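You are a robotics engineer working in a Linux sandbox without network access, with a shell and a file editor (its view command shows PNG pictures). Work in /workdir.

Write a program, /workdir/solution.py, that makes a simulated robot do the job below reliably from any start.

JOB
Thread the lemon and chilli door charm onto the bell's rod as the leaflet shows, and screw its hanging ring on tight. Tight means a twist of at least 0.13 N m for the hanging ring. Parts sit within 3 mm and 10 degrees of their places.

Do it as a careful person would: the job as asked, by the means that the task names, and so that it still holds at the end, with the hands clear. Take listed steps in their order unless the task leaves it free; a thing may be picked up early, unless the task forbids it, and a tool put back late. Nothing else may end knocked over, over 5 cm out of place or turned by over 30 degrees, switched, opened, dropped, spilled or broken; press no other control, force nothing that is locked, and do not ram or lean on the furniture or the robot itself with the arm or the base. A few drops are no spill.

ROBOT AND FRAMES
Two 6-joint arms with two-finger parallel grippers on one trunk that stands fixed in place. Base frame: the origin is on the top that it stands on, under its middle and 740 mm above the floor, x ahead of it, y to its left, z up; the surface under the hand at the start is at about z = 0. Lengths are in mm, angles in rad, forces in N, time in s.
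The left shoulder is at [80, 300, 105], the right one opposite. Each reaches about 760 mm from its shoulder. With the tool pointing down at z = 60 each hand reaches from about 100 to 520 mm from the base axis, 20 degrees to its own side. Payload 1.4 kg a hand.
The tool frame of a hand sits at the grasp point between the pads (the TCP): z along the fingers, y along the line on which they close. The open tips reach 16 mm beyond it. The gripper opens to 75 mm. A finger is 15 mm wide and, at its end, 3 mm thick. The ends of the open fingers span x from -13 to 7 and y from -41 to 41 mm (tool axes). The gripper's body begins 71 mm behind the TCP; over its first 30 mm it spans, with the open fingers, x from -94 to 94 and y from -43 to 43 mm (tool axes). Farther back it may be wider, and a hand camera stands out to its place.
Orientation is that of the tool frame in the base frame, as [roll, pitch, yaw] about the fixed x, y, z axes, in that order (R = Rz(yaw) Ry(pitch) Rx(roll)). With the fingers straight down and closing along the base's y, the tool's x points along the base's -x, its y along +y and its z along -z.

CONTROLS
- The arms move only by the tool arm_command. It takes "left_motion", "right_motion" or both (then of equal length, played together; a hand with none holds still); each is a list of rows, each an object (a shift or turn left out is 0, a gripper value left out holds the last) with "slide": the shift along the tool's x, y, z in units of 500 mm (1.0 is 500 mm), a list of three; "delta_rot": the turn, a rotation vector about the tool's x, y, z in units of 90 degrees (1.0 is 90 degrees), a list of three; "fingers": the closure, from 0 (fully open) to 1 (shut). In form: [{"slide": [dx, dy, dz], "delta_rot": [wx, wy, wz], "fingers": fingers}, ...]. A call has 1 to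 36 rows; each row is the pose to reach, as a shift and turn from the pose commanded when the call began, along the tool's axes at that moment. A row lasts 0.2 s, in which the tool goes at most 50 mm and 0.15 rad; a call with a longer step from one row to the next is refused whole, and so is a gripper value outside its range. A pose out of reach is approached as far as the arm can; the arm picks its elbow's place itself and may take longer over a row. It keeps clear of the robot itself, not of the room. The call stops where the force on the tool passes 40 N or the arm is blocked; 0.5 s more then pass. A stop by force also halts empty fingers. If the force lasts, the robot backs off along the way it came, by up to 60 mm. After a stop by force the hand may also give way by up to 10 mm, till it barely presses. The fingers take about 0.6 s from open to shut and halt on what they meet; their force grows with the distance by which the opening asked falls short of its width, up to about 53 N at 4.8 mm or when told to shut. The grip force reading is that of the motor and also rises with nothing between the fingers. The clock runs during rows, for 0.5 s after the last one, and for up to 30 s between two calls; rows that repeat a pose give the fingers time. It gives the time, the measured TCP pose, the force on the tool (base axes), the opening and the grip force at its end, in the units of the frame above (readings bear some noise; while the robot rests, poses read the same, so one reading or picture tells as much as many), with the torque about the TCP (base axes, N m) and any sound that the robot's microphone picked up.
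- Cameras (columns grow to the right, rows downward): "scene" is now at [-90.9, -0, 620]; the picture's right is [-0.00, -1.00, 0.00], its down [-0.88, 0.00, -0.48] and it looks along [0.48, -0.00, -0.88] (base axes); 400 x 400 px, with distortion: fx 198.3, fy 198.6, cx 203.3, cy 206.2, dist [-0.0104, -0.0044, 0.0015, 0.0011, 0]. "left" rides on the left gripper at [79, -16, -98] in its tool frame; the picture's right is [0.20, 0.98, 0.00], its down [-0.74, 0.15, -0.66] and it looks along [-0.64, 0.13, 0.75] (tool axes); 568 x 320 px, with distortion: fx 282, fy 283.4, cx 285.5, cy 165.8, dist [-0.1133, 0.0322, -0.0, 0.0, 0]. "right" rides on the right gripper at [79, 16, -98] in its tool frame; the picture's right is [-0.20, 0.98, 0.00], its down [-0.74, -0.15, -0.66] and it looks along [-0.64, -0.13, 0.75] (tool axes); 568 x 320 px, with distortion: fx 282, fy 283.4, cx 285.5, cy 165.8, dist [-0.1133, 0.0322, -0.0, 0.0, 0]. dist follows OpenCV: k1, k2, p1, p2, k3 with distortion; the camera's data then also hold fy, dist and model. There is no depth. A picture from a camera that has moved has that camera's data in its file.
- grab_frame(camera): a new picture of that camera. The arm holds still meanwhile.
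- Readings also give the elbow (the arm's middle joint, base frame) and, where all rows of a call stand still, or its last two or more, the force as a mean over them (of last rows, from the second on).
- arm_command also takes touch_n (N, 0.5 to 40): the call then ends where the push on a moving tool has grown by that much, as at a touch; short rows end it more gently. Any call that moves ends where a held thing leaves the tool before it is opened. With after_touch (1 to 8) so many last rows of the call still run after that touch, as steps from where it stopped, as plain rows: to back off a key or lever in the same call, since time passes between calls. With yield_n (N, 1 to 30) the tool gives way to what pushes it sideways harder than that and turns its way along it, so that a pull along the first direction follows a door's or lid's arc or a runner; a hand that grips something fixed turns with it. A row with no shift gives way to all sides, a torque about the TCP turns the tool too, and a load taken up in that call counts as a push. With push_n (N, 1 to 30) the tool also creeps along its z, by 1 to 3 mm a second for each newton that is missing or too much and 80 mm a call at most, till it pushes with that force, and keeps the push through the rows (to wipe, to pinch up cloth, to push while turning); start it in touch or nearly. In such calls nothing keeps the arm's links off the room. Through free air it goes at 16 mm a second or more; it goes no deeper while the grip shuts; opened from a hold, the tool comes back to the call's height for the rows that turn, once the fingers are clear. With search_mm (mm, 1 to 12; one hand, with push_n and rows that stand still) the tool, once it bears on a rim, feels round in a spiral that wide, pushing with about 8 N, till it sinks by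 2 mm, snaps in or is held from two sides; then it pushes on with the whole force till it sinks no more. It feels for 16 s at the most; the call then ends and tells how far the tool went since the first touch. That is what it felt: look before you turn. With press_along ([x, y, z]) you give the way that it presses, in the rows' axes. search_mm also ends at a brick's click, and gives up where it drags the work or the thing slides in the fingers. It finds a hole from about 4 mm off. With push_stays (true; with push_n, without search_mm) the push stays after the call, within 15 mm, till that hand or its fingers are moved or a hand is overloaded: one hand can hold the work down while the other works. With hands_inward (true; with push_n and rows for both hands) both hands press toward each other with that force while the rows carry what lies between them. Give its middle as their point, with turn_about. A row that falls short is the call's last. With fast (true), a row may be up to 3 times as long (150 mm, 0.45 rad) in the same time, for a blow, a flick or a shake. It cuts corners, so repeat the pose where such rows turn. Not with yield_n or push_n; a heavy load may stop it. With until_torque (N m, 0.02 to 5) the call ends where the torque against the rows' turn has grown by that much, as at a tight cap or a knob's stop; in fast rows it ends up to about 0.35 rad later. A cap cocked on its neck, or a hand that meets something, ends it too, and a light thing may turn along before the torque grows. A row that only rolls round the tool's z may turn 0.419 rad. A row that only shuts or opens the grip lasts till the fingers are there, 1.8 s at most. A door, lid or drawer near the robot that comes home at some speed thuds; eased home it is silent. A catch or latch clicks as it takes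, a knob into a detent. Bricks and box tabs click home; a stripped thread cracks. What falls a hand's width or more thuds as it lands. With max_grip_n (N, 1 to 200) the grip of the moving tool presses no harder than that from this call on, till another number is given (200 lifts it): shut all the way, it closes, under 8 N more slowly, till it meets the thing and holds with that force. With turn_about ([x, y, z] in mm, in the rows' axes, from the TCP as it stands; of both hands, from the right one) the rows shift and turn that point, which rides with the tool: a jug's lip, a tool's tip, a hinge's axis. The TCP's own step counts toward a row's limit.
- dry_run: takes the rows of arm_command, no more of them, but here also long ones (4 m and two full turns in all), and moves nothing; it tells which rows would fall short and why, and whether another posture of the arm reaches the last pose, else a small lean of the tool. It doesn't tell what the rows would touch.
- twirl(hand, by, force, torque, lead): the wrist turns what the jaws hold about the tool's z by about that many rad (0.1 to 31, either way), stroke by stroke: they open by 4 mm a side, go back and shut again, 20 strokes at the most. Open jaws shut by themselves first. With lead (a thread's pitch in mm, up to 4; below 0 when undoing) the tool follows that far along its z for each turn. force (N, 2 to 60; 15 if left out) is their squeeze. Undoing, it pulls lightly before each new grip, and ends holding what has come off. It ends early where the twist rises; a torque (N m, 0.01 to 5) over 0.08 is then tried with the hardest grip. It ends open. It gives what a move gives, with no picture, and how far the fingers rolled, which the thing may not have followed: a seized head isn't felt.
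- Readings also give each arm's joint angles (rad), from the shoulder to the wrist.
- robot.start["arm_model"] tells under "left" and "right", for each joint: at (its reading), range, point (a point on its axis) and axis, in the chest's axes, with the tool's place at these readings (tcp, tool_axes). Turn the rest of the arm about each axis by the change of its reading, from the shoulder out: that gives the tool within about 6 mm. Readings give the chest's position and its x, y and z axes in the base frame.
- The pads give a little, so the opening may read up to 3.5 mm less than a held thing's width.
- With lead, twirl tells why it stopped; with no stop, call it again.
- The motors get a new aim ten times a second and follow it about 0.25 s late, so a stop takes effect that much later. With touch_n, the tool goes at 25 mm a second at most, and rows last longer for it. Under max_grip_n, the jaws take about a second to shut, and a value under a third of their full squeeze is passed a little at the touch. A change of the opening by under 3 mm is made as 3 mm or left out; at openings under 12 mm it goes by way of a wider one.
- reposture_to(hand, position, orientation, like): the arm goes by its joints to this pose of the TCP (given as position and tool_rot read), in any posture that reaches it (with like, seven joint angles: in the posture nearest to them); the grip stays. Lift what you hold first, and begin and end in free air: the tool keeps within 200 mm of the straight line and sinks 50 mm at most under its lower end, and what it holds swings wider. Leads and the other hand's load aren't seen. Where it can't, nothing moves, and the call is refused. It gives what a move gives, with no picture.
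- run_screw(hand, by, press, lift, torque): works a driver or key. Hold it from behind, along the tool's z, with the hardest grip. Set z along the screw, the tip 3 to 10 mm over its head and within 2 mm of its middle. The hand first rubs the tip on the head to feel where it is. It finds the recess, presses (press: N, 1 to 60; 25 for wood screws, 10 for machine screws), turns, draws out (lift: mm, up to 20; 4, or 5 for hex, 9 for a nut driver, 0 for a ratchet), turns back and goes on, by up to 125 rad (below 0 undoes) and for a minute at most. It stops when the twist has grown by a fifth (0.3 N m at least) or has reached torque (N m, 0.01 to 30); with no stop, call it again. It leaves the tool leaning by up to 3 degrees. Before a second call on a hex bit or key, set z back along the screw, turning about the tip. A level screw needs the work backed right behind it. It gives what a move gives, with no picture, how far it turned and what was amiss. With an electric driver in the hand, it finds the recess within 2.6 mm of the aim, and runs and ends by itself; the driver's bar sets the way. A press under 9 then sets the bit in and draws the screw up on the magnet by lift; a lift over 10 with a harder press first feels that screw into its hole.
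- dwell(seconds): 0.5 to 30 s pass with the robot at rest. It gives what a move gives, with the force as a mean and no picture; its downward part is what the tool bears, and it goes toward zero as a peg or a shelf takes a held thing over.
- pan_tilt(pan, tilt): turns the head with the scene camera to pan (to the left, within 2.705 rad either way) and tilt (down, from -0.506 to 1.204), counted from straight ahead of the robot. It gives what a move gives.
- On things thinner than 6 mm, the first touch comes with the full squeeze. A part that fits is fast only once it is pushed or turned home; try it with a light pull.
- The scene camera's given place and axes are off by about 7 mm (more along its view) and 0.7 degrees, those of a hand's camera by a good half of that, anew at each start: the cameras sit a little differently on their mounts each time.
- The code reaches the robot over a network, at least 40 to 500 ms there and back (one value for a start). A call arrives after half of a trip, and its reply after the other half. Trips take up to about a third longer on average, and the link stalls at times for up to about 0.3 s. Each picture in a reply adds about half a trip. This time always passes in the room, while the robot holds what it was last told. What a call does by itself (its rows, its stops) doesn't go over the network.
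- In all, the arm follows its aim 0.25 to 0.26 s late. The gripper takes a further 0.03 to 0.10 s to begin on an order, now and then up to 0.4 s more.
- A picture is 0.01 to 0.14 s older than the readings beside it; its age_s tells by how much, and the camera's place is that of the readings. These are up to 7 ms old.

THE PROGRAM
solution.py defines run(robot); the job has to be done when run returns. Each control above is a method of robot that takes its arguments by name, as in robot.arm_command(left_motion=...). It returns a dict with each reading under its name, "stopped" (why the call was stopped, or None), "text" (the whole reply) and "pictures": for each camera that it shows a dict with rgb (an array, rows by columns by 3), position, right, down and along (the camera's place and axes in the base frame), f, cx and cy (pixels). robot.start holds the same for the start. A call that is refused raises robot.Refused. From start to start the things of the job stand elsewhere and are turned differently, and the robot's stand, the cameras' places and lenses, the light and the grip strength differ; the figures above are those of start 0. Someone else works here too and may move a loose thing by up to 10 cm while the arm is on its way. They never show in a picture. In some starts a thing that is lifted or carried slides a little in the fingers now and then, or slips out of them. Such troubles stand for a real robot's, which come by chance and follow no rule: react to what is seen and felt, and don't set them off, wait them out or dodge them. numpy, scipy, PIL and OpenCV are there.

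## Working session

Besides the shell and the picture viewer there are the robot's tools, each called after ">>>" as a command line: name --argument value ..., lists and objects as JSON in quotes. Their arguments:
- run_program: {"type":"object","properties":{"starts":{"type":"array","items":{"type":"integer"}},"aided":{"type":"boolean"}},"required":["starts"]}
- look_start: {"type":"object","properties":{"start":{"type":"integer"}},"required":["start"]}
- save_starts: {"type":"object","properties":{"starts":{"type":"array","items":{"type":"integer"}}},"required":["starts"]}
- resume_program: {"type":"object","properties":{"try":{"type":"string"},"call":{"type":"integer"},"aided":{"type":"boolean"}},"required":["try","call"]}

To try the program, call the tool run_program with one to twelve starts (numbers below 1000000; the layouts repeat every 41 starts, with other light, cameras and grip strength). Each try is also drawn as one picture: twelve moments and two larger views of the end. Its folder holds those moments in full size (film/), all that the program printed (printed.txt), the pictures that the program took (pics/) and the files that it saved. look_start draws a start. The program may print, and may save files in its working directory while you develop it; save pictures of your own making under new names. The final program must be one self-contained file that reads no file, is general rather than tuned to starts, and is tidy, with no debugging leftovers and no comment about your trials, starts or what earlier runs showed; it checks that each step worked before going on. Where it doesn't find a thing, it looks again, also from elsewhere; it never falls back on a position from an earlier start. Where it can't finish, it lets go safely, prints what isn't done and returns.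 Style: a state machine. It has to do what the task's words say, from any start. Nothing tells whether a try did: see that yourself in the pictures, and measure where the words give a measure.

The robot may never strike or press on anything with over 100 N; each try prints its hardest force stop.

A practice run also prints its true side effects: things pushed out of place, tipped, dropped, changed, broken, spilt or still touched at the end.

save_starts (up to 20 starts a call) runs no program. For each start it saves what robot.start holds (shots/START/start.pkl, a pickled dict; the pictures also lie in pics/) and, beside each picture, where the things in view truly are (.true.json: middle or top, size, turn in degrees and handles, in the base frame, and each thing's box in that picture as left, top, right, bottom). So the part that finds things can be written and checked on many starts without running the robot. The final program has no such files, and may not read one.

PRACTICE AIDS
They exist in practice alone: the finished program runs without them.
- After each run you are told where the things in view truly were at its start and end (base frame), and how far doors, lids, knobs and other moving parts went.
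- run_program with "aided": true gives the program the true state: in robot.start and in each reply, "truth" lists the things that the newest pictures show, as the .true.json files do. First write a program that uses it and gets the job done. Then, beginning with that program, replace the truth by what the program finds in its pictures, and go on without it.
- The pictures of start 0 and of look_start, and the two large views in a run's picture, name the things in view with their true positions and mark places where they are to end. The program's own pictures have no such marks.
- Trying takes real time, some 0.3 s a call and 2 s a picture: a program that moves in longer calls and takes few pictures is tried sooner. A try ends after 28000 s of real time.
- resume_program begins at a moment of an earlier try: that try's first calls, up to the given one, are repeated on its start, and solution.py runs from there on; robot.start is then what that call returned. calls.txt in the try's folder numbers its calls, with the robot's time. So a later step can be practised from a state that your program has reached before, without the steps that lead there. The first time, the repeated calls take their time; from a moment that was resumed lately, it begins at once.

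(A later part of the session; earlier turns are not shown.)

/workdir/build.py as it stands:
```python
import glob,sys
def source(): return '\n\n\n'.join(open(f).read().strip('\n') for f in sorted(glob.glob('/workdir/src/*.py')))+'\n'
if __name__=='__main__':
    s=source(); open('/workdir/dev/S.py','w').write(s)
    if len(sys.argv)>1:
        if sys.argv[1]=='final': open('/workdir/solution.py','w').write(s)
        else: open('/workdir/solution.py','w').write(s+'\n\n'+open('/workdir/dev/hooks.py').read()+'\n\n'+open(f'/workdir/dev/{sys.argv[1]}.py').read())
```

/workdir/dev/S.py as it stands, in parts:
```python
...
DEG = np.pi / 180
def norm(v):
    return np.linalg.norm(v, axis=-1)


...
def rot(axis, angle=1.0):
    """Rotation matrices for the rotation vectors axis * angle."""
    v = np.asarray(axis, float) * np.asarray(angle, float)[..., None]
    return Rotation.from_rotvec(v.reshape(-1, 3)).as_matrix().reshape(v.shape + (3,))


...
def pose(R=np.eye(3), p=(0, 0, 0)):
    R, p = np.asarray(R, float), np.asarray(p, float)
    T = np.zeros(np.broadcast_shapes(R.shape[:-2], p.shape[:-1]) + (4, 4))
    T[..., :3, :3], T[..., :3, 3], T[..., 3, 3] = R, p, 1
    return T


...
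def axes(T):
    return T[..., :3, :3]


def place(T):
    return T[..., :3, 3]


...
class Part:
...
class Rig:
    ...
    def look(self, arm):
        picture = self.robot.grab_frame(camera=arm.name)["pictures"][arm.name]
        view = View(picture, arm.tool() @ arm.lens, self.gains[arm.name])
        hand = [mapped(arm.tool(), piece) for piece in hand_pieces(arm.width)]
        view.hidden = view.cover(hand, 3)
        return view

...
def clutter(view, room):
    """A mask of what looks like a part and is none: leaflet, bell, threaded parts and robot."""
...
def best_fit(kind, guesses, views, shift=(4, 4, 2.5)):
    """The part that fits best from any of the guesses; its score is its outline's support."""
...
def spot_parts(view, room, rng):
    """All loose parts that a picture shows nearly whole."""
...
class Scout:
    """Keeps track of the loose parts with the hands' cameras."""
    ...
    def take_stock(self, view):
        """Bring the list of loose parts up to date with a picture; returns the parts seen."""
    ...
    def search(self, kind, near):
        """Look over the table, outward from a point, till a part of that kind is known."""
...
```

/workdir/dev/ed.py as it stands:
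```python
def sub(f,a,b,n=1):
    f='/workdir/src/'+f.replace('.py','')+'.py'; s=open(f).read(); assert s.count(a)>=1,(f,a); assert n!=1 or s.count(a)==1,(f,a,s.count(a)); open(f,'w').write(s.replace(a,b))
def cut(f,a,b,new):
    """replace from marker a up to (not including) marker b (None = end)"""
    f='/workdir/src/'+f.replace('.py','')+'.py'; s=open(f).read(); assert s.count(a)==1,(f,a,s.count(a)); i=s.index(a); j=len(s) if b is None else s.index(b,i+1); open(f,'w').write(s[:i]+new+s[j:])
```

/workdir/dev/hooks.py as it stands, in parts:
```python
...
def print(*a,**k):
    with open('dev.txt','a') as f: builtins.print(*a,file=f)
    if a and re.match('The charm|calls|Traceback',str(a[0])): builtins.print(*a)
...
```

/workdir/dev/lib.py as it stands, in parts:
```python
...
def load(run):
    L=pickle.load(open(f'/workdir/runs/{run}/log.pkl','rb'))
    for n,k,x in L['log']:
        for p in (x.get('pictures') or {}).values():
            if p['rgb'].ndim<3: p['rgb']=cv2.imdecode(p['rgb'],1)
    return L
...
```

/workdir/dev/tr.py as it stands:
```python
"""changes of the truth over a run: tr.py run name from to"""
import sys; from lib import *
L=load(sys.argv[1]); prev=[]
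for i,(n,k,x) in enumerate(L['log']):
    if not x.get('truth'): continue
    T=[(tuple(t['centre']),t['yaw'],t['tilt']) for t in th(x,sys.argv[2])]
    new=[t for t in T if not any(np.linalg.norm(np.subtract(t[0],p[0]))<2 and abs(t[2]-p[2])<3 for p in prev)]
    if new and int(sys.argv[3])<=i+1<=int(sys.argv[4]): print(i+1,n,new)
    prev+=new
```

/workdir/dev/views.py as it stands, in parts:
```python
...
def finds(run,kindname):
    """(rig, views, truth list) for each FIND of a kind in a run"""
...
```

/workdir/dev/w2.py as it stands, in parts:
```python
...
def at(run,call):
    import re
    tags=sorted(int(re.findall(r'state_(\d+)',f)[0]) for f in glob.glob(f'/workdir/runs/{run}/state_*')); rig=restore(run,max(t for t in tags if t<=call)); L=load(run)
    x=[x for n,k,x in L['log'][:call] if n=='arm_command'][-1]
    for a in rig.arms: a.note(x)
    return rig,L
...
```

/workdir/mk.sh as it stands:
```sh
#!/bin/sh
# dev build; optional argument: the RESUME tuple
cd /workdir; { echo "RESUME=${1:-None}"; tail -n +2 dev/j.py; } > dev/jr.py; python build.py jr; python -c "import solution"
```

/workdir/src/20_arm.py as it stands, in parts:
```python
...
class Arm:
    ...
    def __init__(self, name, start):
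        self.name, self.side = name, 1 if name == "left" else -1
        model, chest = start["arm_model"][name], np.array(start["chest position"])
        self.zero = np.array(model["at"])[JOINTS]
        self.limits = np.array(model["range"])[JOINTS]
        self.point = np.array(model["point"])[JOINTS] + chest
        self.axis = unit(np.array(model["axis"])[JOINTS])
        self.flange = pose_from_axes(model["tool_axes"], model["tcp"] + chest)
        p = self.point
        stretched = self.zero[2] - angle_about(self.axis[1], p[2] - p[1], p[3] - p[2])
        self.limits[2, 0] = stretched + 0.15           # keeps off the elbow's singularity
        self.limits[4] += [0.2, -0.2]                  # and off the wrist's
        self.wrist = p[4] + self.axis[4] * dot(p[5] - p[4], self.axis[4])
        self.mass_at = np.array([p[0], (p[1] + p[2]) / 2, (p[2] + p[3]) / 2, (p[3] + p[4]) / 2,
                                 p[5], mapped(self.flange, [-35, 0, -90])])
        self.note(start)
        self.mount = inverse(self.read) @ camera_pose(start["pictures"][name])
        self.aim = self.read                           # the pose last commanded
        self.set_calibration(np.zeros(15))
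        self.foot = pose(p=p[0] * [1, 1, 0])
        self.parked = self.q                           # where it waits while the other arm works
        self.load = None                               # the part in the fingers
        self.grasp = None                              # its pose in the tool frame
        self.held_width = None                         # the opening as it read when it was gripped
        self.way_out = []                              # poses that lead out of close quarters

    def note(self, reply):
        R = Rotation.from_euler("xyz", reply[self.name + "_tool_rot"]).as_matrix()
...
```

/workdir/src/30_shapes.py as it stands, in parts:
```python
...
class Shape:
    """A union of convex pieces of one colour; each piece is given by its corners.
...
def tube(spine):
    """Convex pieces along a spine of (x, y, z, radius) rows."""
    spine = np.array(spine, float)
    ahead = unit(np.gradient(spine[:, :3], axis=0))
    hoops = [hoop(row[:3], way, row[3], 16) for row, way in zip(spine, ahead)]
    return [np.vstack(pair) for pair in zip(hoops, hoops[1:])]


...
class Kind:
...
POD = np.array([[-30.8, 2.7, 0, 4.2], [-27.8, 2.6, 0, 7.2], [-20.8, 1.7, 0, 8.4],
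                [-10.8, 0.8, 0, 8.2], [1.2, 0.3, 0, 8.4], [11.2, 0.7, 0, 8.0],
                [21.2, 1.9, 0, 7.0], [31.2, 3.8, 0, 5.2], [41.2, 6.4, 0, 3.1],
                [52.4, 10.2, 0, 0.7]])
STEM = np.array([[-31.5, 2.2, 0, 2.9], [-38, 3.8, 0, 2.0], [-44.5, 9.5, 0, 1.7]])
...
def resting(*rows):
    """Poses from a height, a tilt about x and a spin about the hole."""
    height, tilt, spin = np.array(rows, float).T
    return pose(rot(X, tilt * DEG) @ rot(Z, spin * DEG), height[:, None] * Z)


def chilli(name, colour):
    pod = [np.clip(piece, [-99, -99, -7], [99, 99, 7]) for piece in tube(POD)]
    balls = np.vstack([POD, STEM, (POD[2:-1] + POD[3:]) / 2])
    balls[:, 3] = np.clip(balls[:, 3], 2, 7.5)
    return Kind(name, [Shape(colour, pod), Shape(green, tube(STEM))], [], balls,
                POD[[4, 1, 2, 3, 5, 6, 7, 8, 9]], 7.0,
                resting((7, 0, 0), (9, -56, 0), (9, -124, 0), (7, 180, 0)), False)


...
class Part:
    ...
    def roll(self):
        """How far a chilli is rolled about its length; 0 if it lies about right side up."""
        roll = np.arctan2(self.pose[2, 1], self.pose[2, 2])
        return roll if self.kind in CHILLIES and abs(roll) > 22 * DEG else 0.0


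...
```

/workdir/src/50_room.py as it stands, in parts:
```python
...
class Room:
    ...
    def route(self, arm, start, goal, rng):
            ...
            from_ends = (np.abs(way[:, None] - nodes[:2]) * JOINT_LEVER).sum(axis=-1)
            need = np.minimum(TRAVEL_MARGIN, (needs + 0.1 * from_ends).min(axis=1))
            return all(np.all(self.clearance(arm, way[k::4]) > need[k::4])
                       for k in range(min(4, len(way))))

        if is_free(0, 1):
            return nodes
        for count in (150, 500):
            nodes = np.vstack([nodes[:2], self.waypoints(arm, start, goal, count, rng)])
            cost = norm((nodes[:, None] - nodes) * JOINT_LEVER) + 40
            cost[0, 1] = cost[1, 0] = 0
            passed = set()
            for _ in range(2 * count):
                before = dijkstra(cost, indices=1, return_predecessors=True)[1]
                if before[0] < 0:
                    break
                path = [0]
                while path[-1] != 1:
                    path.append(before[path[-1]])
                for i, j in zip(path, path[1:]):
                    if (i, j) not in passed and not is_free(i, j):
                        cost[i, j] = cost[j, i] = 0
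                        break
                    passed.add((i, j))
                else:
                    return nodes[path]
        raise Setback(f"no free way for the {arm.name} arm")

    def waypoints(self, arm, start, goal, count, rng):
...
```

```bash
cd /workdir && for s in 328 329 331 332; do echo == $s; grep -v "pick \[\|recover\|lay_down \[\|survey\|calibrate\|File\|^ *[~^]\|HEARD\|FAILED" runs/047_start$s/dev.txt | sed -E 's/\[[0-9]+s cpu [0-9]+\]//; s/ +/ /g; s/green //' | cut -c1-120; done
```

```text
== 328
 122 #42 find [ 358. -212. 12.] err [-2. -1.5 0.5] tilt 0/0 yaw 2 0.81 right az-84 t25 r-0 w17+16
 141 #50 check_grasp w 16.3 [ 353. -192. 69.] err [-3. 1.2 -3. ] tilt 0/0 yaw 3
 RELEASED [ 420. -360. 49.] -71
 169 #60 find [ 413. -353. 7.] err [-3.5 -1.1 -0.3] tilt 0/0 yaw 3 0.84 right az-59 t30 r0 w17+16
 188 #68 check_grasp w 16.3 [ 398. -330. 62.] err [-2.8 -0.2 -2.7] tilt 2/0 yaw 1
 RELEASED [ 420. -400. 125.] 96
 222 #79 find [ 191. -210. 12.] err [-1.2 -2.4 0.5] tilt 0/0 yaw 3 0.91 right az99 t25 r0 w17+16
 241 #87 check_grasp w 16.0 [ 193. -230. 70.] err [-1.2 -0.5 -0.6] tilt 1/0 yaw 2
 RELEASED [ 460. -400. 60.] -83
 277 #100 find [ 485. -359. 5.] err [-3.7 -1.6 -1.6] tilt 177/180 yaw -0 0.85 right az14 t9 r3 w17+16
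 294 #108 check_grasp w 16.3 [ 479. -361. 61.] err [-1.5 -2.4 -4.4] tilt 176/180 yaw -1
 325 #117 pass_over w 14.8 [236. 27. 281.] err [ 3.1 -0.6 2.1] tilt 98/101 yaw 1
 325 #118 check_grasp w 14.8 [235. 30. 281.] err [1.5 1.8 1.9] tilt 97/101 yaw -1
 361 #130 find [ 96. 462. 8.] err [-1.1 3.9 0.5] tilt 0/0 yaw 1 0.87 left az67 t-10 r0 w17+16
 384 #138 check_grasp w 16.0 [ 98. 467. 68.] err [-0.1 2.1 0.5] tilt 2/1 yaw 1
 410 #148 find [104. 482. 8.] err [-1.2 3.7 0.5] tilt 0/0 yaw 2 0.90 left az-0 t30 r-0 w17+6
 431 #157 check_grasp w 16.0 [ 80. 483. 67.] err [-0.8 4.2 2.4] tilt 1/1 yaw 2
Traceback (most recent call last):
StopIteration

calls 157 t 431.4 real 489 cpu 36
== 329
 136 #42 find [ 409. -112. 12.] err [-0.9 -1. 0.5] tilt 0/0 yaw 2 0.89 right az96 t-0 r0 w17+16
 159 #49 check_grasp w 16.2 [ 411. -112. 70.] err [ 0.1 -1.5 -0.9] tilt 2/0 yaw 2
 186 #58 find [ 456. -277. 8.] err [-0.4 -0.8 0.5] tilt 0/0 yaw 2 0.90 right az-74 t35 r-0 w17+16
PICK: the fingers did not close on the chilli
 226 #71 find [ 171. -215. 8.] err [-2.4 -1.2 0.5] tilt 0/0 yaw 3 0.92 right az122 t35 r-0 w17+16
 248 #79 check_grasp w 16.2 [ 171. -215. 67.] err [-0.6 -0.8 0.2] tilt 1/0 yaw 2
 RELEASED [ 380. -280. 60.] -80
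 285 #90 find [ 381. -320. 8.] err [-3. -1.4 0.5] tilt 0/0 yaw 2 0.86 right az-71 t35 r0 w17+16
 309 #98 check_grasp w 16.2 [ 369. -287. 66.] err [-2.3 2.5 -1.2] tilt 2/1 yaw 1
 RELEASED [ 340. -320. 45.] 64
 341 #108 find [ 341. -342. 8.] err [-2. -2.5 0.5] tilt 0/0 yaw 2 0.89 right az-9 t35 r0 w17+16
 362 #116 check_grasp w 16.2 [ 309. -338. 62.] err [-1.9 -1.3 -1.8] tilt 5/1 yaw 1
 RELEASED [ 460. -360. 77.] -87
 395 #127 find [ 485. -257. 7.] err [-2.6 -1.2 0.3] tilt 177/180 yaw -1 0.88 right az33 t9 r3 w14+16
 416 #135 check_grasp w 14.0 [ 481. -263. 61.] err [-0.8 -1.9 -3.8] tilt 177/179 yaw -2
 450 #144 pass_over w 15.9 [345. 137. 212.] err [ 1. 2. -0.8] tilt 87/90 yaw 2
 grasp support chilli 0.58
 450 #145 check_grasp w 15.9 [342. 127. 212.] err [-1.8 -7.6 -1.2] tilt 88/90 yaw -19
 grasp support chilli 0.52
 501 #158 find [152. 6. 8.] err [-1. -1.5 0.5] tilt 0/0 yaw 2 0.91 right az111 t35 r0 w17+16
 526 #167 check_grasp w 16.2 [164. -23. 67.] err [0.9 0.3 0.8] tilt 0/1 yaw 2
 RELEASED [ 380. -320. 52.] -78
 563 #178 find [ 239. -110. 12.] err [-2.5 -1.6 0.5] tilt 0/0 yaw 3 0.90 right az99 t35 r-0 w17+16
 588 #186 check_grasp w 16.2 [ 245. -143. 69.] err [ 0.4 -2.7 -0.7] tilt 2/0 yaw 1
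 RELEASED [ 460. -400. 68.] -87
FIND: the chilli could not be measured
 655 #207 find [ 682. -460. 7.] err [ 4. -7.9 -0.3] tilt 0/0 yaw -2 0.89 right az-118 t-0 r36 w17+5
PICK: the fingers did not close on the chilli
FIND: the chilli could not be measured
FIND: the chilli could not be measured
 739 #235 find [ 546. -465. 7.] err [-1.8 -1.7 0.2] tilt 0/0 yaw 2 0.90 right az6 t15 r-0 w17+16
 762 #243 check_grasp w 15.9 [ 535. -467. 56.] err [ 0.5 -5.4 -3.6] tilt 2/1 yaw 1
 792 #253 find [ 461. -404. 7.] err [-1.9 -2.4 0.3] tilt 0/0 yaw 2 0.91 right az76 t35 r0 w17+16
 grasp support chilli 0.56
 817 #262 check_grasp w 16.2 [ 456. -435. 67.] err [-1.8 -4.4 -3.6] tilt 0/1 yaw 1
 848 #272 find [ 459. -403. 8.] err [-0.9 -1.8 0.5] tilt 0/0 yaw 2 0.85 right az30 t35 r-0 w17+16
 868 #279 check_grasp w 15.9 [ 428. -422. 61.] err [-3.9 -5. -3.6] tilt 5/0 yaw 1
 RELEASED [ 460. -400. 65.] -87
FIND: the chilli could not be measured
FIND: the chilli could not be measured
FIND: the chilli could not be measured
FIND: the chilli could not be measured
 954 #308 find [ 573. -398. 8.] err [-1.2 -2. 0.5] tilt 0/0 yaw 2 0.89 right az-107 t-0 r12 w17+16
 974 #315 check_grasp w 16.2 [ 562. -393. 63.] err [-0.8 0.2 -3.1] tilt 2/15 yaw 1
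 1005 #325 find [ 460. -399. 8.] err [-2.6 -1.9 0.5] tilt 0/0 yaw 2 0.93 right az-45 t35 r-0 w17+16
 1031 #334 check_grasp w 15.9 [ 434. -377. 64.] err [-3. 1.5 -2.7] tilt 5/1 yaw 1
 RELEASED [ 380. -360. 46.] -74
 1068 #346 find [ 373. -347. 8.] err [-2.9 -0.8 0.5] tilt 0/0 yaw 2 0.90 right az-20 t35 r0 w17+16
 1090 #354 check_grasp w 16.2 [ 343. -337. 65.] err [ 0.1 -1.4 -1.7] tilt 0/1 yaw 3
calls 354 t 1089.8 real 1136 cpu 67
== 331
 134 #44 find [ 382. -200. 12.] err [-2. -1.5 0.5] tilt 0/0 yaw 3 0.91 right az-46 t5 r-0 w17+16
 154 #51 check_grasp w 16.3 [ 375. -197. 68.] err [-3.9 0.2 -2.3] tilt 2/0 yaw 2
 186 #62 find [ 185. -199. 8.] err [-2.2 -1.3 0.5] tilt 0/0 yaw 3 0.91 left az-44 t30 r-0 w17+16
 221 #73 check_grasp w 16.1 [ 165. -179. 66.] err [-3.5 -0.2 0.7] tilt 2/1 yaw 1
 RELEASED [ 180. -200. 53.] -68
 269 #87 find [ 199. -256. 8.] err [-3. -3.5 0.7] tilt 178/180 yaw -0 0.87 right az-14 t-1 r-2 w14+16
 285 #94 check_grasp w 13.9 [ 198. -255. 67.] err [-2.8 -2.9 -0.3] tilt 177/180 yaw -1
 324 #104 pass_over w 16.1 [197. 47. 317.] err [4.1 0.4 0. ] tilt 75/78 yaw 1
 324 #105 check_grasp w 16.1 [193. 50. 318.] err [-0.2 2.6 0.8] tilt 76/78 yaw -2
 375 #119 find [ 98. -128. 8.] err [-4.2 -1.8 0.8] tilt 0/0 yaw 3 0.91 left az-143 t30 r-0 w17+16
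 414 #130 check_grasp w 16.1 [ 119. -109. 65.] err [-3.1 0.6 1.1] tilt 1/1 yaw 2
 RELEASED [ 300. -360. 61.] 78
CHECK_GRASP: no free way for the left arm
FIND: no free way for the left arm
FIND: no free way for the left arm
 485 #141 find [ 304. -273. 8.] err [-2.4 -3.4 0.5] tilt 0/0 yaw 3 0.90 left az-49 t40 r0 w17+16
PICK: no free way for the left arm
 519 #146 find [ 303. -273. 7.] err [-3. -3.4 0.4] tilt 0/0 yaw 3 0.92 left az-49 t40 r-0 w17+16
 554 #156 check_grasp w 16.1 [ 280. -243. 62.] err [-2.1 -2.8 -0.9] tilt 4/1 yaw 0
 RELEASED [ 300. -400. 66.] 87
 602 #171 find [ 336. -392. 8.] err [-5.6 -3.6 0.5] tilt 0/0 yaw 2 0.90 right az-83 t-10 r0 w17+16
 621 #179 check_grasp w 16.1 [ 337. -397. 65.] err [-2.8 -1.4 -0.9] tilt 2/2 yaw 2
 646 #189 find [ 262. -360. 8.] err [-3. -4.3 0.5] tilt 0/0 yaw 3 0.91 right az-16 t0 r-0 w17+16
 668 #197 check_grasp w 16.1 [ 258. -361. 66.] err [-2.9 -2.7 -0.5] tilt 3/0 yaw 2
 695 #207 find [ 185. -204. 8.] err [-3.7 -3.8 0.5] tilt 0/0 yaw 3 0.91 left az-43 t30 r0 w17+16
 729 #217 check_grasp w 16.1 [ 165. -181. 64.] err [-3.8 0.5 1.4] tilt 2/1 yaw 1
 RELEASED [ 300. -360. 105.] 92
 779 #233 find [ 451. -503. 8.] err [-3.8 -2.3 1. ] tilt 175/180 yaw -1 0.86 right az25 t8 r4 w17+16
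 794 #240 check_grasp w 16.3 [ 450. -508. 66.] err [-0.8 -2.3 -2.7] tilt 177/180 yaw -1
 830 #250 pass_over w 13.2 [225. 61. 243.] err [2.6 0.4 0.3] tilt 89/84 yaw 0
 830 #251 check_grasp w 13.2 [220. 64. 245.] err [-2.5 2.5 2.1] tilt 88/84 yaw -3
FIND: no free way for the left arm
FIND: no free way for the left arm
 898 #265 find [ 180. -188. 8.] err [-4.6 -4.1 0.5] tilt 0/0 yaw 2 0.90 left az-87 t30 r-0 w17+16
 933 #275 check_grasp w 16.1 [ 180. -156. 65.] err [-2.8 -0.1 1. ] tilt 2/1 yaw 1
 RELEASED [ 340. -360. 83.] 90
 978 #288 find [ 238. -414. 9.] err [-2.4 -3.7 1.3] tilt 119/112 yaw 0 0.89 right az-14 t2 r-23 w14+10
 998 #296 check_grasp w 12.3 [ 238. -396. 71.] err [-2.8 -2.3 2. ] tilt 116/111 yaw -2
 1036 #306 pass_over w 16.3 [181. 136. 145.] err [-8.1 -0.9 -1.1] tilt 54/52 yaw 0
 1036 #307 check_grasp w 16.3 [181. 137. 146.] err [-7.7 -0.2 0.5] tilt 54/52 yaw 2
 1068 #319 find [-45. 181. 8.] err [-4. 0.4 0.5] tilt 0/0 yaw 2 0.80 left az-125 t-10 r0 w17+16
 1090 #328 check_grasp w 16.3 [-47. 177. 64.] err [-3.5 0.4 0.1] tilt 3/1 yaw 1
 1121 #339 find [-56. 156. 8.] err [-3.9 -0.2 0.5] tilt 0/0 yaw 1 0.81 left az-45 t30 r0 w17+16
 grasp support chilli 0.54
 1141 #347 check_grasp w 16.1 [-54. 154. 69.] err [-2.1 -0.8 2.1] tilt 1/1 yaw 0
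 RELEASED [ 300. -360. 77.] -89
 1194 #362 find [ 493. -389. 7.] err [-3.8 -1.2 -0.5] tilt 178/180 yaw -0 0.92 right az-16 t9 r-2 w17+16
 1215 #370 check_grasp w 16.3 [ 486. -386. 63.] err [-1.9 -0.1 -3.1] tilt 177/180 yaw -1
 1252 #380 pass_over w 13.2 [142. 62. 302.] err [ 4.1 -3.1 1.7] tilt 83/85 yaw -1
 1252 #381 check_grasp w 13.2 [137. 66. 302.] err [-0.6 1.1 2.1] tilt 84/85 yaw -3
 1301 #394 find [-85. 130. 8.] err [-3.8 -0.2 0.5] tilt 0/0 yaw 1 0.77 left az-141 t-0 r-0 w17+16
 1324 #402 check_grasp w 16.1 [-86. 131. 68.] err [-3.9 0.3 1.1] tilt 0/0 yaw 1
LAY_DOWN: the left arm was stopped: left hand out of reach, approached as far as the arm can
 1329 #405 check_grasp w 16.1 [-79. 112. 83.] err [-4.1 -0.6 0.2] tilt 2/1 yaw 1
 1354 #414 find [-99. 195. 8.] err [-2.9 -0.9 0.5] tilt 0/0 yaw 2 0.80 left az-104 t30 r0 w17+16
 1377 #423 check_grasp w 16.1 [-91. 223. 68.] err [-4.3 1.2 2.8] tilt 1/1 yaw 1
 RELEASED [ 300. -400. 57.] -74
 1430 #438 find [ 338. -450. 11.] err [-3.9 -3.3 3. ] tilt 113/112 yaw 0 0.90 right az-131 t6 r17 w17+16
 1450 #446 check_grasp w 12.8 [ 329. -434. 67.] err [-1.9 -0. -2.1] tilt 108/103 yaw 0
 1490 #456 pass_over w 14.3 [136. 75. 190.] err [0.7 3.4 4.9] tilt 64/62 yaw 6
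 1490 #457 check_grasp w 14.3 [134. 73. 187.] err [-0.6 1.1 2.4] tilt 66/62 yaw -0
 1553 #471 find [ 180. -195. 8.] err [-4.7 -4.5 0.5] tilt 0/0 yaw 2 0.91 left az-87 t35 r0 w17+16
PICK: no free way for the left arm
 1584 #476 find [ 180. -196. 8.] err [-5.3 -4.8 0.5] tilt 0/0 yaw 2 0.90 left az-87 t35 r-0 w17+16
PICK: no free way for the left arm
 1610 #481 find [ 180. -195. 8.] err [-5.3 -4.1 0.5] tilt 0/0 yaw 2 0.91 left az-87 t35 r0 w17+16
PICK: no free way for the left arm
 1638 #486 find [ 181. -195. 8.] err [-4.5 -4.4 0.5] tilt 0/0 yaw 2 0.91 left az-87 t35 r0 w17+16
 1673 #496 check_grasp w 16.1 [ 178. -161. 67.] err [-2.3 0.4 0.6] tilt 1/0 yaw 0
calls 496 t 1672.9 real 1858 cpu 227
== 332
 143 #50 find [ 280. -163. 12.] err [-0.9 -2.2 0.5] tilt 0/0 yaw 3 0.87 right az89 t0 r-0 w17+16
 165 #58 check_grasp w 16.2 [ 281. -162. 71.] err [-0.2 -0.3 -1.2] tilt 1/0 yaw 2
 194 #68 find [ 302. -325. 8.] err [-1.2 -4.3 0.5] tilt 0/0 yaw 3 0.87 right az76 t30 r-0 w17+16
 214 #76 check_grasp w 16.2 [ 296. -348. 66.] err [ 0.2 -2.7 -2.4] tilt 2/0 yaw 2
 RELEASED [ 340. -400. 52.] -78
 247 #87 find [ 409. -163. 12.] err [-1.1 -2. 0.5] tilt 0/0 yaw 3 0.89 right az-83 t30 r0 w17+16
 269 #96 check_grasp w 16.2 [ 407. -148. 67.] err [-0.5 -2.5 -3. ] tilt 15/15 yaw 3
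 RELEASED [ 260. -360. 130.] 86
 303 #109 find [ 288. -474. 8.] err [-1.5 -5.5 0.1] tilt 49/45 yaw 2 0.82 right az67 t-3 r25 w14+6
 336 #118 check_grasp w 15.1 [ 284. -480. 62.] err [ 0.4 -2.2 -1. ] tilt 52/46 yaw 3
 363 #128 find [ 297. -484. 8.] err [-2.3 -5.1 0.5] tilt 0/0 yaw 2 0.78 right az32 t30 r-0 w17+16
 grasp support chilli 0.6
 387 #137 check_grasp w 16.2 [ 274. -497. 65.] err [-1.3 -4.9 -0.7] tilt 2/0 yaw 2
 RELEASED [ 300. -360. 60.] -74
 416 #148 find [ 394. -343. 8.] err [-0.6 -2.7 0.8] tilt 177/180 yaw -1 0.86 right az-49 t1 r3 w17+16
 440 #157 check_grasp w 16.2 [ 390. -342. 63.] err [-1.3 -3.2 -4.1] tilt 176/180 yaw -1
 470 #167 pass_over w 14.8 [338. 32. 218.] err [2.2 1.6 0.8] tilt 83/88 yaw 1
 470 #168 check_grasp w 14.8 [337. 30. 217.] err [ 0.7 -0. 0.3] tilt 83/88 yaw -0
 516 #186 find [144. 16. 8.] err [-1.8 -0. 0.5] tilt 0/0 yaw 2 0.83 right az99 t-0 r-0 w17+16
 538 #194 check_grasp w 16.2 [145. 17. 65.] err [-1.3 0.9 0.2] tilt 0/1 yaw 1
 581 #206 find [143. 41. 8.] err [-1.8 -2. 0.5] tilt 0/0 yaw 2 0.86 left az-30 t30 r0 w17+16
 grasp support chilli 0.55
 603 #215 check_grasp w 16.0 [145. 42. 65.] err [ 1.7 -3. 1.1] tilt 1/2 yaw 1
 RELEASED [ 300. -400. 51.] -75
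 648 #230 find [ 295. -449. 8.] err [-3.9 -4.6 0.8] tilt 176/180 yaw -1 0.90 right az-30 t-0 r-4 w14+16
 669 #238 check_grasp w 14.0 [ 298. -445. 64.] err [-0.7 -3.8 -1.7] tilt 175/179 yaw -1
 702 #248 pass_over w 16.2 [339. 48. 168.] err [2.2 1.4 0.1] tilt 92/93 yaw -2
 702 #249 check_grasp w 16.2 [337. 47. 169.] err [0.2 0.4 0.8] tilt 92/93 yaw 0
 741 #262 find [130. 60. 8.] err [-0.7 -0.7 0.5] tilt 0/0 yaw 2 0.88 left az-67 t-0 r-0 w17+16
 766 #271 check_grasp w 16.5 [129. 60. 66.] err [-0.9 -1.3 0.9] tilt 1/1 yaw 1
 792 #281 find [139. 37. 8.] err [-0.1 -1.4 0.5] tilt 0/0 yaw 1 0.91 left az-150 t30 r0 w17+16
 812 #289 check_grasp w 16.0 [161. 50. 68.] err [ 0.4 -0.6 1.5] tilt 1/1 yaw 2
 RELEASED [ 260. -400. 88.] -91
 857 #304 find [ 337. -269. 9.] err [-2.4 -3.6 0.6] tilt 55/53 yaw 3 0.71 right az30 t1 r31 w17+6
 879 #312 check_grasp w 16.0 [ 338. -269. 66.] err [-0.9 -2.6 -1.3] tilt 53/31 yaw 5
 904 #321 find [ 381. -326. 8.] err [ 0.7 -3.6 0.5] tilt 0/0 yaw 2 0.77 right az30 t30 r0 w17+16
 920 #328 check_grasp w 16.2 [ 357. -338. 64.] err [ 0.5 -3.2 -2.4] tilt 2/0 yaw 2
 RELEASED [ 340. -360. 45.] 59
FIND: the chilli could not be measured
 975 #348 find [ 241. -161. 12.] err [-0.7 -3.1 0.5] tilt 0/0 yaw 3 0.87 left az-81 t30 r0 w17+10
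 1005 #358 check_grasp w 16.2 [ 238. -136. 67.] err [ 1.9 -4.1 1. ] tilt 0/1 yaw 0
 RELEASED [ 180. -360. 86.] -81
 1050 #372 find [ 324. -103. 15.] err [-1.3 -1.7 0.8] tilt 7/25 yaw 2 0.79 right az-59 t-17 r1 w16+16
 1072 #380 check_grasp w 15.4 [ 330. -115. 71.] err [-0.4 -2.6 -1.5] tilt 7/24 yaw 2
 1098 #391 find [ 215. -322. 8.] err [-1.2 -3.5 0.5] tilt 0/0 yaw 2 0.87 right az-43 t-0 r0 w17+16
 1119 #399 check_grasp w 16.2 [ 214. -323. 66.] err [-1.3 -3.3 -2.3] tilt 0/0 yaw 3
 1142 #408 find [ 214. -320. 8.] err [-2.5 -3.9 0.5] tilt 0/0 yaw 2 0.85 right az-46 t30 r-0 w17+16
 1163 #417 check_grasp w 16.2 [ 215. -321. 66.] err [-0.3 -5.4 0.3] tilt 1/1 yaw 2
calls 417 t 1162.6 real 1225 cpu 93
```

```bash
cd /workdir && ls runs/047_start332/*.png; cd dev; python tr.py 047_start332 'resin chilli' 333 338 | cut -c1-300; python - <<'E'
import cv2
im=cv2.imread('/workdir/runs/047_start332/sheet0.png'); print(im.shape)
cv2.imwrite('/workdir/dev/v.png',cv2.resize(im,None,fx=.8,fy=.8,interpolation=cv2.INTER_AREA))
E
```

```text
runs/047_start332/film.png
runs/047_start332/sheet0.png
(840, 1680, 3)
```

View /workdir/dev/v.png

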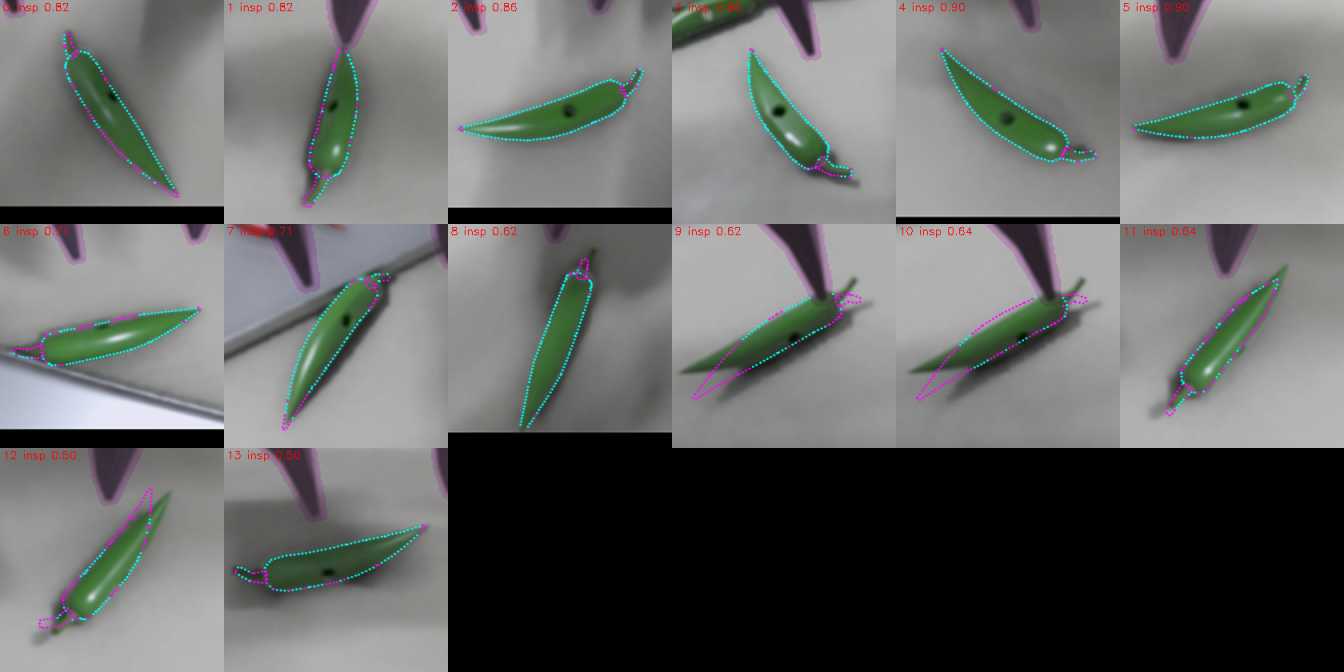

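```bash
cd /workdir/dev && cat views.py; python - <<'E'
from ed import *
sub('30_shapes.py','''    return Kind(name, [Shape(colour, pod), Shape(green, tube(STEM))], [], balls,
                POD[[4, 1, 2, 3, 5, 6, 7, 8, 9]], 7.0,
                resting((7, 0, 0), (9, -56, 0), (9, -124, 0), (7, 180, 0)), False)
''','''    rests = [(7, 0, 0), (9, -56, 0), (9, -124, 0), (7, 180, 0), (8, 130, 0), (8, 90, 0), (8, 50, 0)]
    return Kind(name, [Shape(colour, pod), Shape(green, tube(STEM))], [], balls,
                POD[[4, 1, 2, 3, 5, 6, 7, 8, 9]], 7.0, resting(*rests), False)
''')
sub('20_arm.py','''        self.way_out = []                              # poses that lead out of close quarters
''','''        self.way_out = []                              # poses that lead out of close quarters
        self.detours = []                              # postures by which it has got round things
''')
sub('50_room.py','''            nodes = np.vstack([nodes[:2], self.waypoints(arm, start, goal, count, rng)])
''','''            nodes = np.vstack([start, goal, self.waypoints(arm, start, goal, count, rng),
                               *arm.detours[-30:]])
''')
sub('50_room.py','''                else:
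                    return nodes[path]
''','''                else:
                    arm.detours += list(nodes[path])
                    return nodes[path]
''')
E
cd ..; python build.py; cd dev; cat > t28.py <<'E'
from w2 import *
run='047_start332'; L=load(run); V=[]; G=[]
for i in range(329,346):
    n,k,x=L['log'][i-1]
    if n!='grab_frame': continue
    rig,_=at(run,i); a=rig.arms[k['camera']=='right']; rig.robot=type('R',(),{'grab_frame':lambda s,camera:x})(); v=rig.look(a); t=time.time()
    f=[p for p in Scout(rig).take_stock(v) if norm(place(p.pose)[:2]-[341,-392])<30]
    print(i,[(round(p.score,2),round(p.roll()/DEG),place(p.pose).round()) for p in f],[(t['tilt']) for t in x['truth'] if t['name']=='resin chilli' and t['centre'][1]<-350],round(time.time()-t,1))
    if f:
        part=f[0]; V.append(v); G.append(part.pose)
        if len(V)>1:
            rolled = part.pose @ pose(rot(X, -part.roll()) @ axes(part.kind.rests)); j=best_fit(part.kind,G+list(rolled),V[-3:]); print('   joint',round(j.score,2),round(j.roll()/DEG))
E
python t28.py
```

```text
from d import *
import re,os
def finds(run,kindname):
    """(rig, views, truth list) for each FIND of a kind in a run"""
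    k=int(run.split('start')[1]); d=f'/workdir/runs/{run}'; tags=sorted(int(re.findall(r'state_(\d+)',f)[0]) for f in glob.glob(d+'/state_*'))
    rig=rig_from(run,tags[0],k%41); L=load(run); Ls=open(d+('/dev.txt' if os.path.exists(d+'/dev.txt') else '/printed.txt')).read().splitlines(); prev=0
    for j,l in enumerate(Ls):
        m=re.match(r' *\d+ #(\d+) (\w+)',l)
        if not m: continue
        n=int(m.group(1))
        if m.group(2)=='find' and re.search(kindname,l+(Ls[j+1] if 'FAILED' in l else '')):
            V=[view_at(rig,L,i) for i in range(prev+1,n+1) if L['log'][i-1][0]=='grab_frame']
            yield rig,n,l,V,L['log'][n-1][2].get('truth')
        prev=n
def view_at(rig,L,i):
    n,k,x=L['log'][i-1]; r=[y for _,_,y in L['log'][:i] if 'left_position' in y][-1]
    for a in rig.arms: a.note(r)
    rig.robot=type('R',(),{'grab_frame':lambda s,camera:x})(); return rig.look(rig.arms[k['camera']=='right'])
334 [(np.float64(0.82), 95, array([ 344., -396.,    8.]))] [90] 0.7
336 [(np.float64(0.87), 96, array([ 344., -395.,    7.]))] [90] 0.4
   joint 0.84 96
338 [(np.float64(0.79), 89, array([ 344., -397.,    8.]))] [90] 0.2
   joint 0.81 96
341 [(np.float64(0.71), 100, array([ 341., -395.,    9.]))] [90] 0.3
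   joint 0.79 96
343 [(np.float64(0.78), 0, array([ 344., -394.,    7.]))] [90] 0.3
   joint 0.77 93
345 [] [90] 0.9
```

```bash
cd /workdir/dev && cat > t29.py <<'E'
from views import *
from multiprocessing import Pool
def one(run):
    out=[]
    for rig,n,l,V,T in finds(run,'red c|green'):
        m=re.search(r'(red c|green) \[ *([-\d.]+) +([-\d.]+) +([-\d.]+)\].* tilt (\d+)/(\d+)',l)
        if not m: continue
        c=np.array(m.group(2,3,4),float); kind=RED if m.group(1)=='red c' else GREEN; G=[]; V=V[-2:]; extra=0
        for v in V:
            v.hidden=v.hidden|clutter(v,rig.room) if v is V[-1] else v.hidden
            f=[p for p in spot_parts(v,rig.room,rig.rng) if p.kind is kind and norm(place(p.pose)-c)<25]
            if f: part=f[0]; G.append(part.pose)
        if not G: out.append((run,n,'none')); continue
        rolled = part.pose @ pose(rot(X, -part.roll()) @ axes(kind.rests)); j=best_fit(kind,G+list(rolled),V)
        out.append((run,n,round(float(j.score),2),round(j.roll()/DEG),int(m.group(6)),[round(Part(kind,g).roll()/DEG) for g in G]))
    return out
runs=[os.path.basename(d) for d in sorted(glob.glob('/workdir/runs/04[12]_*'))]
with Pool(6) as p: R=sum(p.map(one,runs),[])
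print(len(R)); 
for r in R:
    if len(r)==3 or abs(abs(r[3])-r[4])>20 or r[2]<.74 or (r[4]==0 and any(r[5])): print(r)
E
nproc; OMP_NUM_THREADS=1 python t29.py
```

```text
2
222
('041_start213', 228, 0.75, 0, 0, [0, 34])
('041_start265', 223, 0.73, 0, 0, [0, 0])
('041_start266', 300, 0.9, 0, 0, [0, 29])
('041_start266', 318, 0.88, 0, 0, [-53, 0])
('041_start271', 228, 0.87, 0, 0, [0, 32])
('041_start271', 296, 0.81, 0, 0, [-42, 0])
('041_start272', 194, 0.89, 0, 0, [0, -178])
('041_start272', 351, 0.88, 0, 0, [0, -49])
('042_start316', 167, 0.86, 0, 0, [0, 42])
('042_start316', 320, 0.89, 0, 0, [0, 26])
('042_start317', 295, 0.9, 0, 0, [39, 0])
('042_start318', 282, 0.85, 0, 0, [0, -45])
('042_start326', 184, 0.92, 0, 0, [-43, 0])
('042_start326', 305, 0.93, 0, 0, [0, -55])
('042_start327', 127, 0.89, 0, 0, [0, 83])
```

```bash
cd /workdir && mv dev/x.py dev/x_drop.py && ./mk.sh && cp -r src src_bak10
```

```text
(no output)
```

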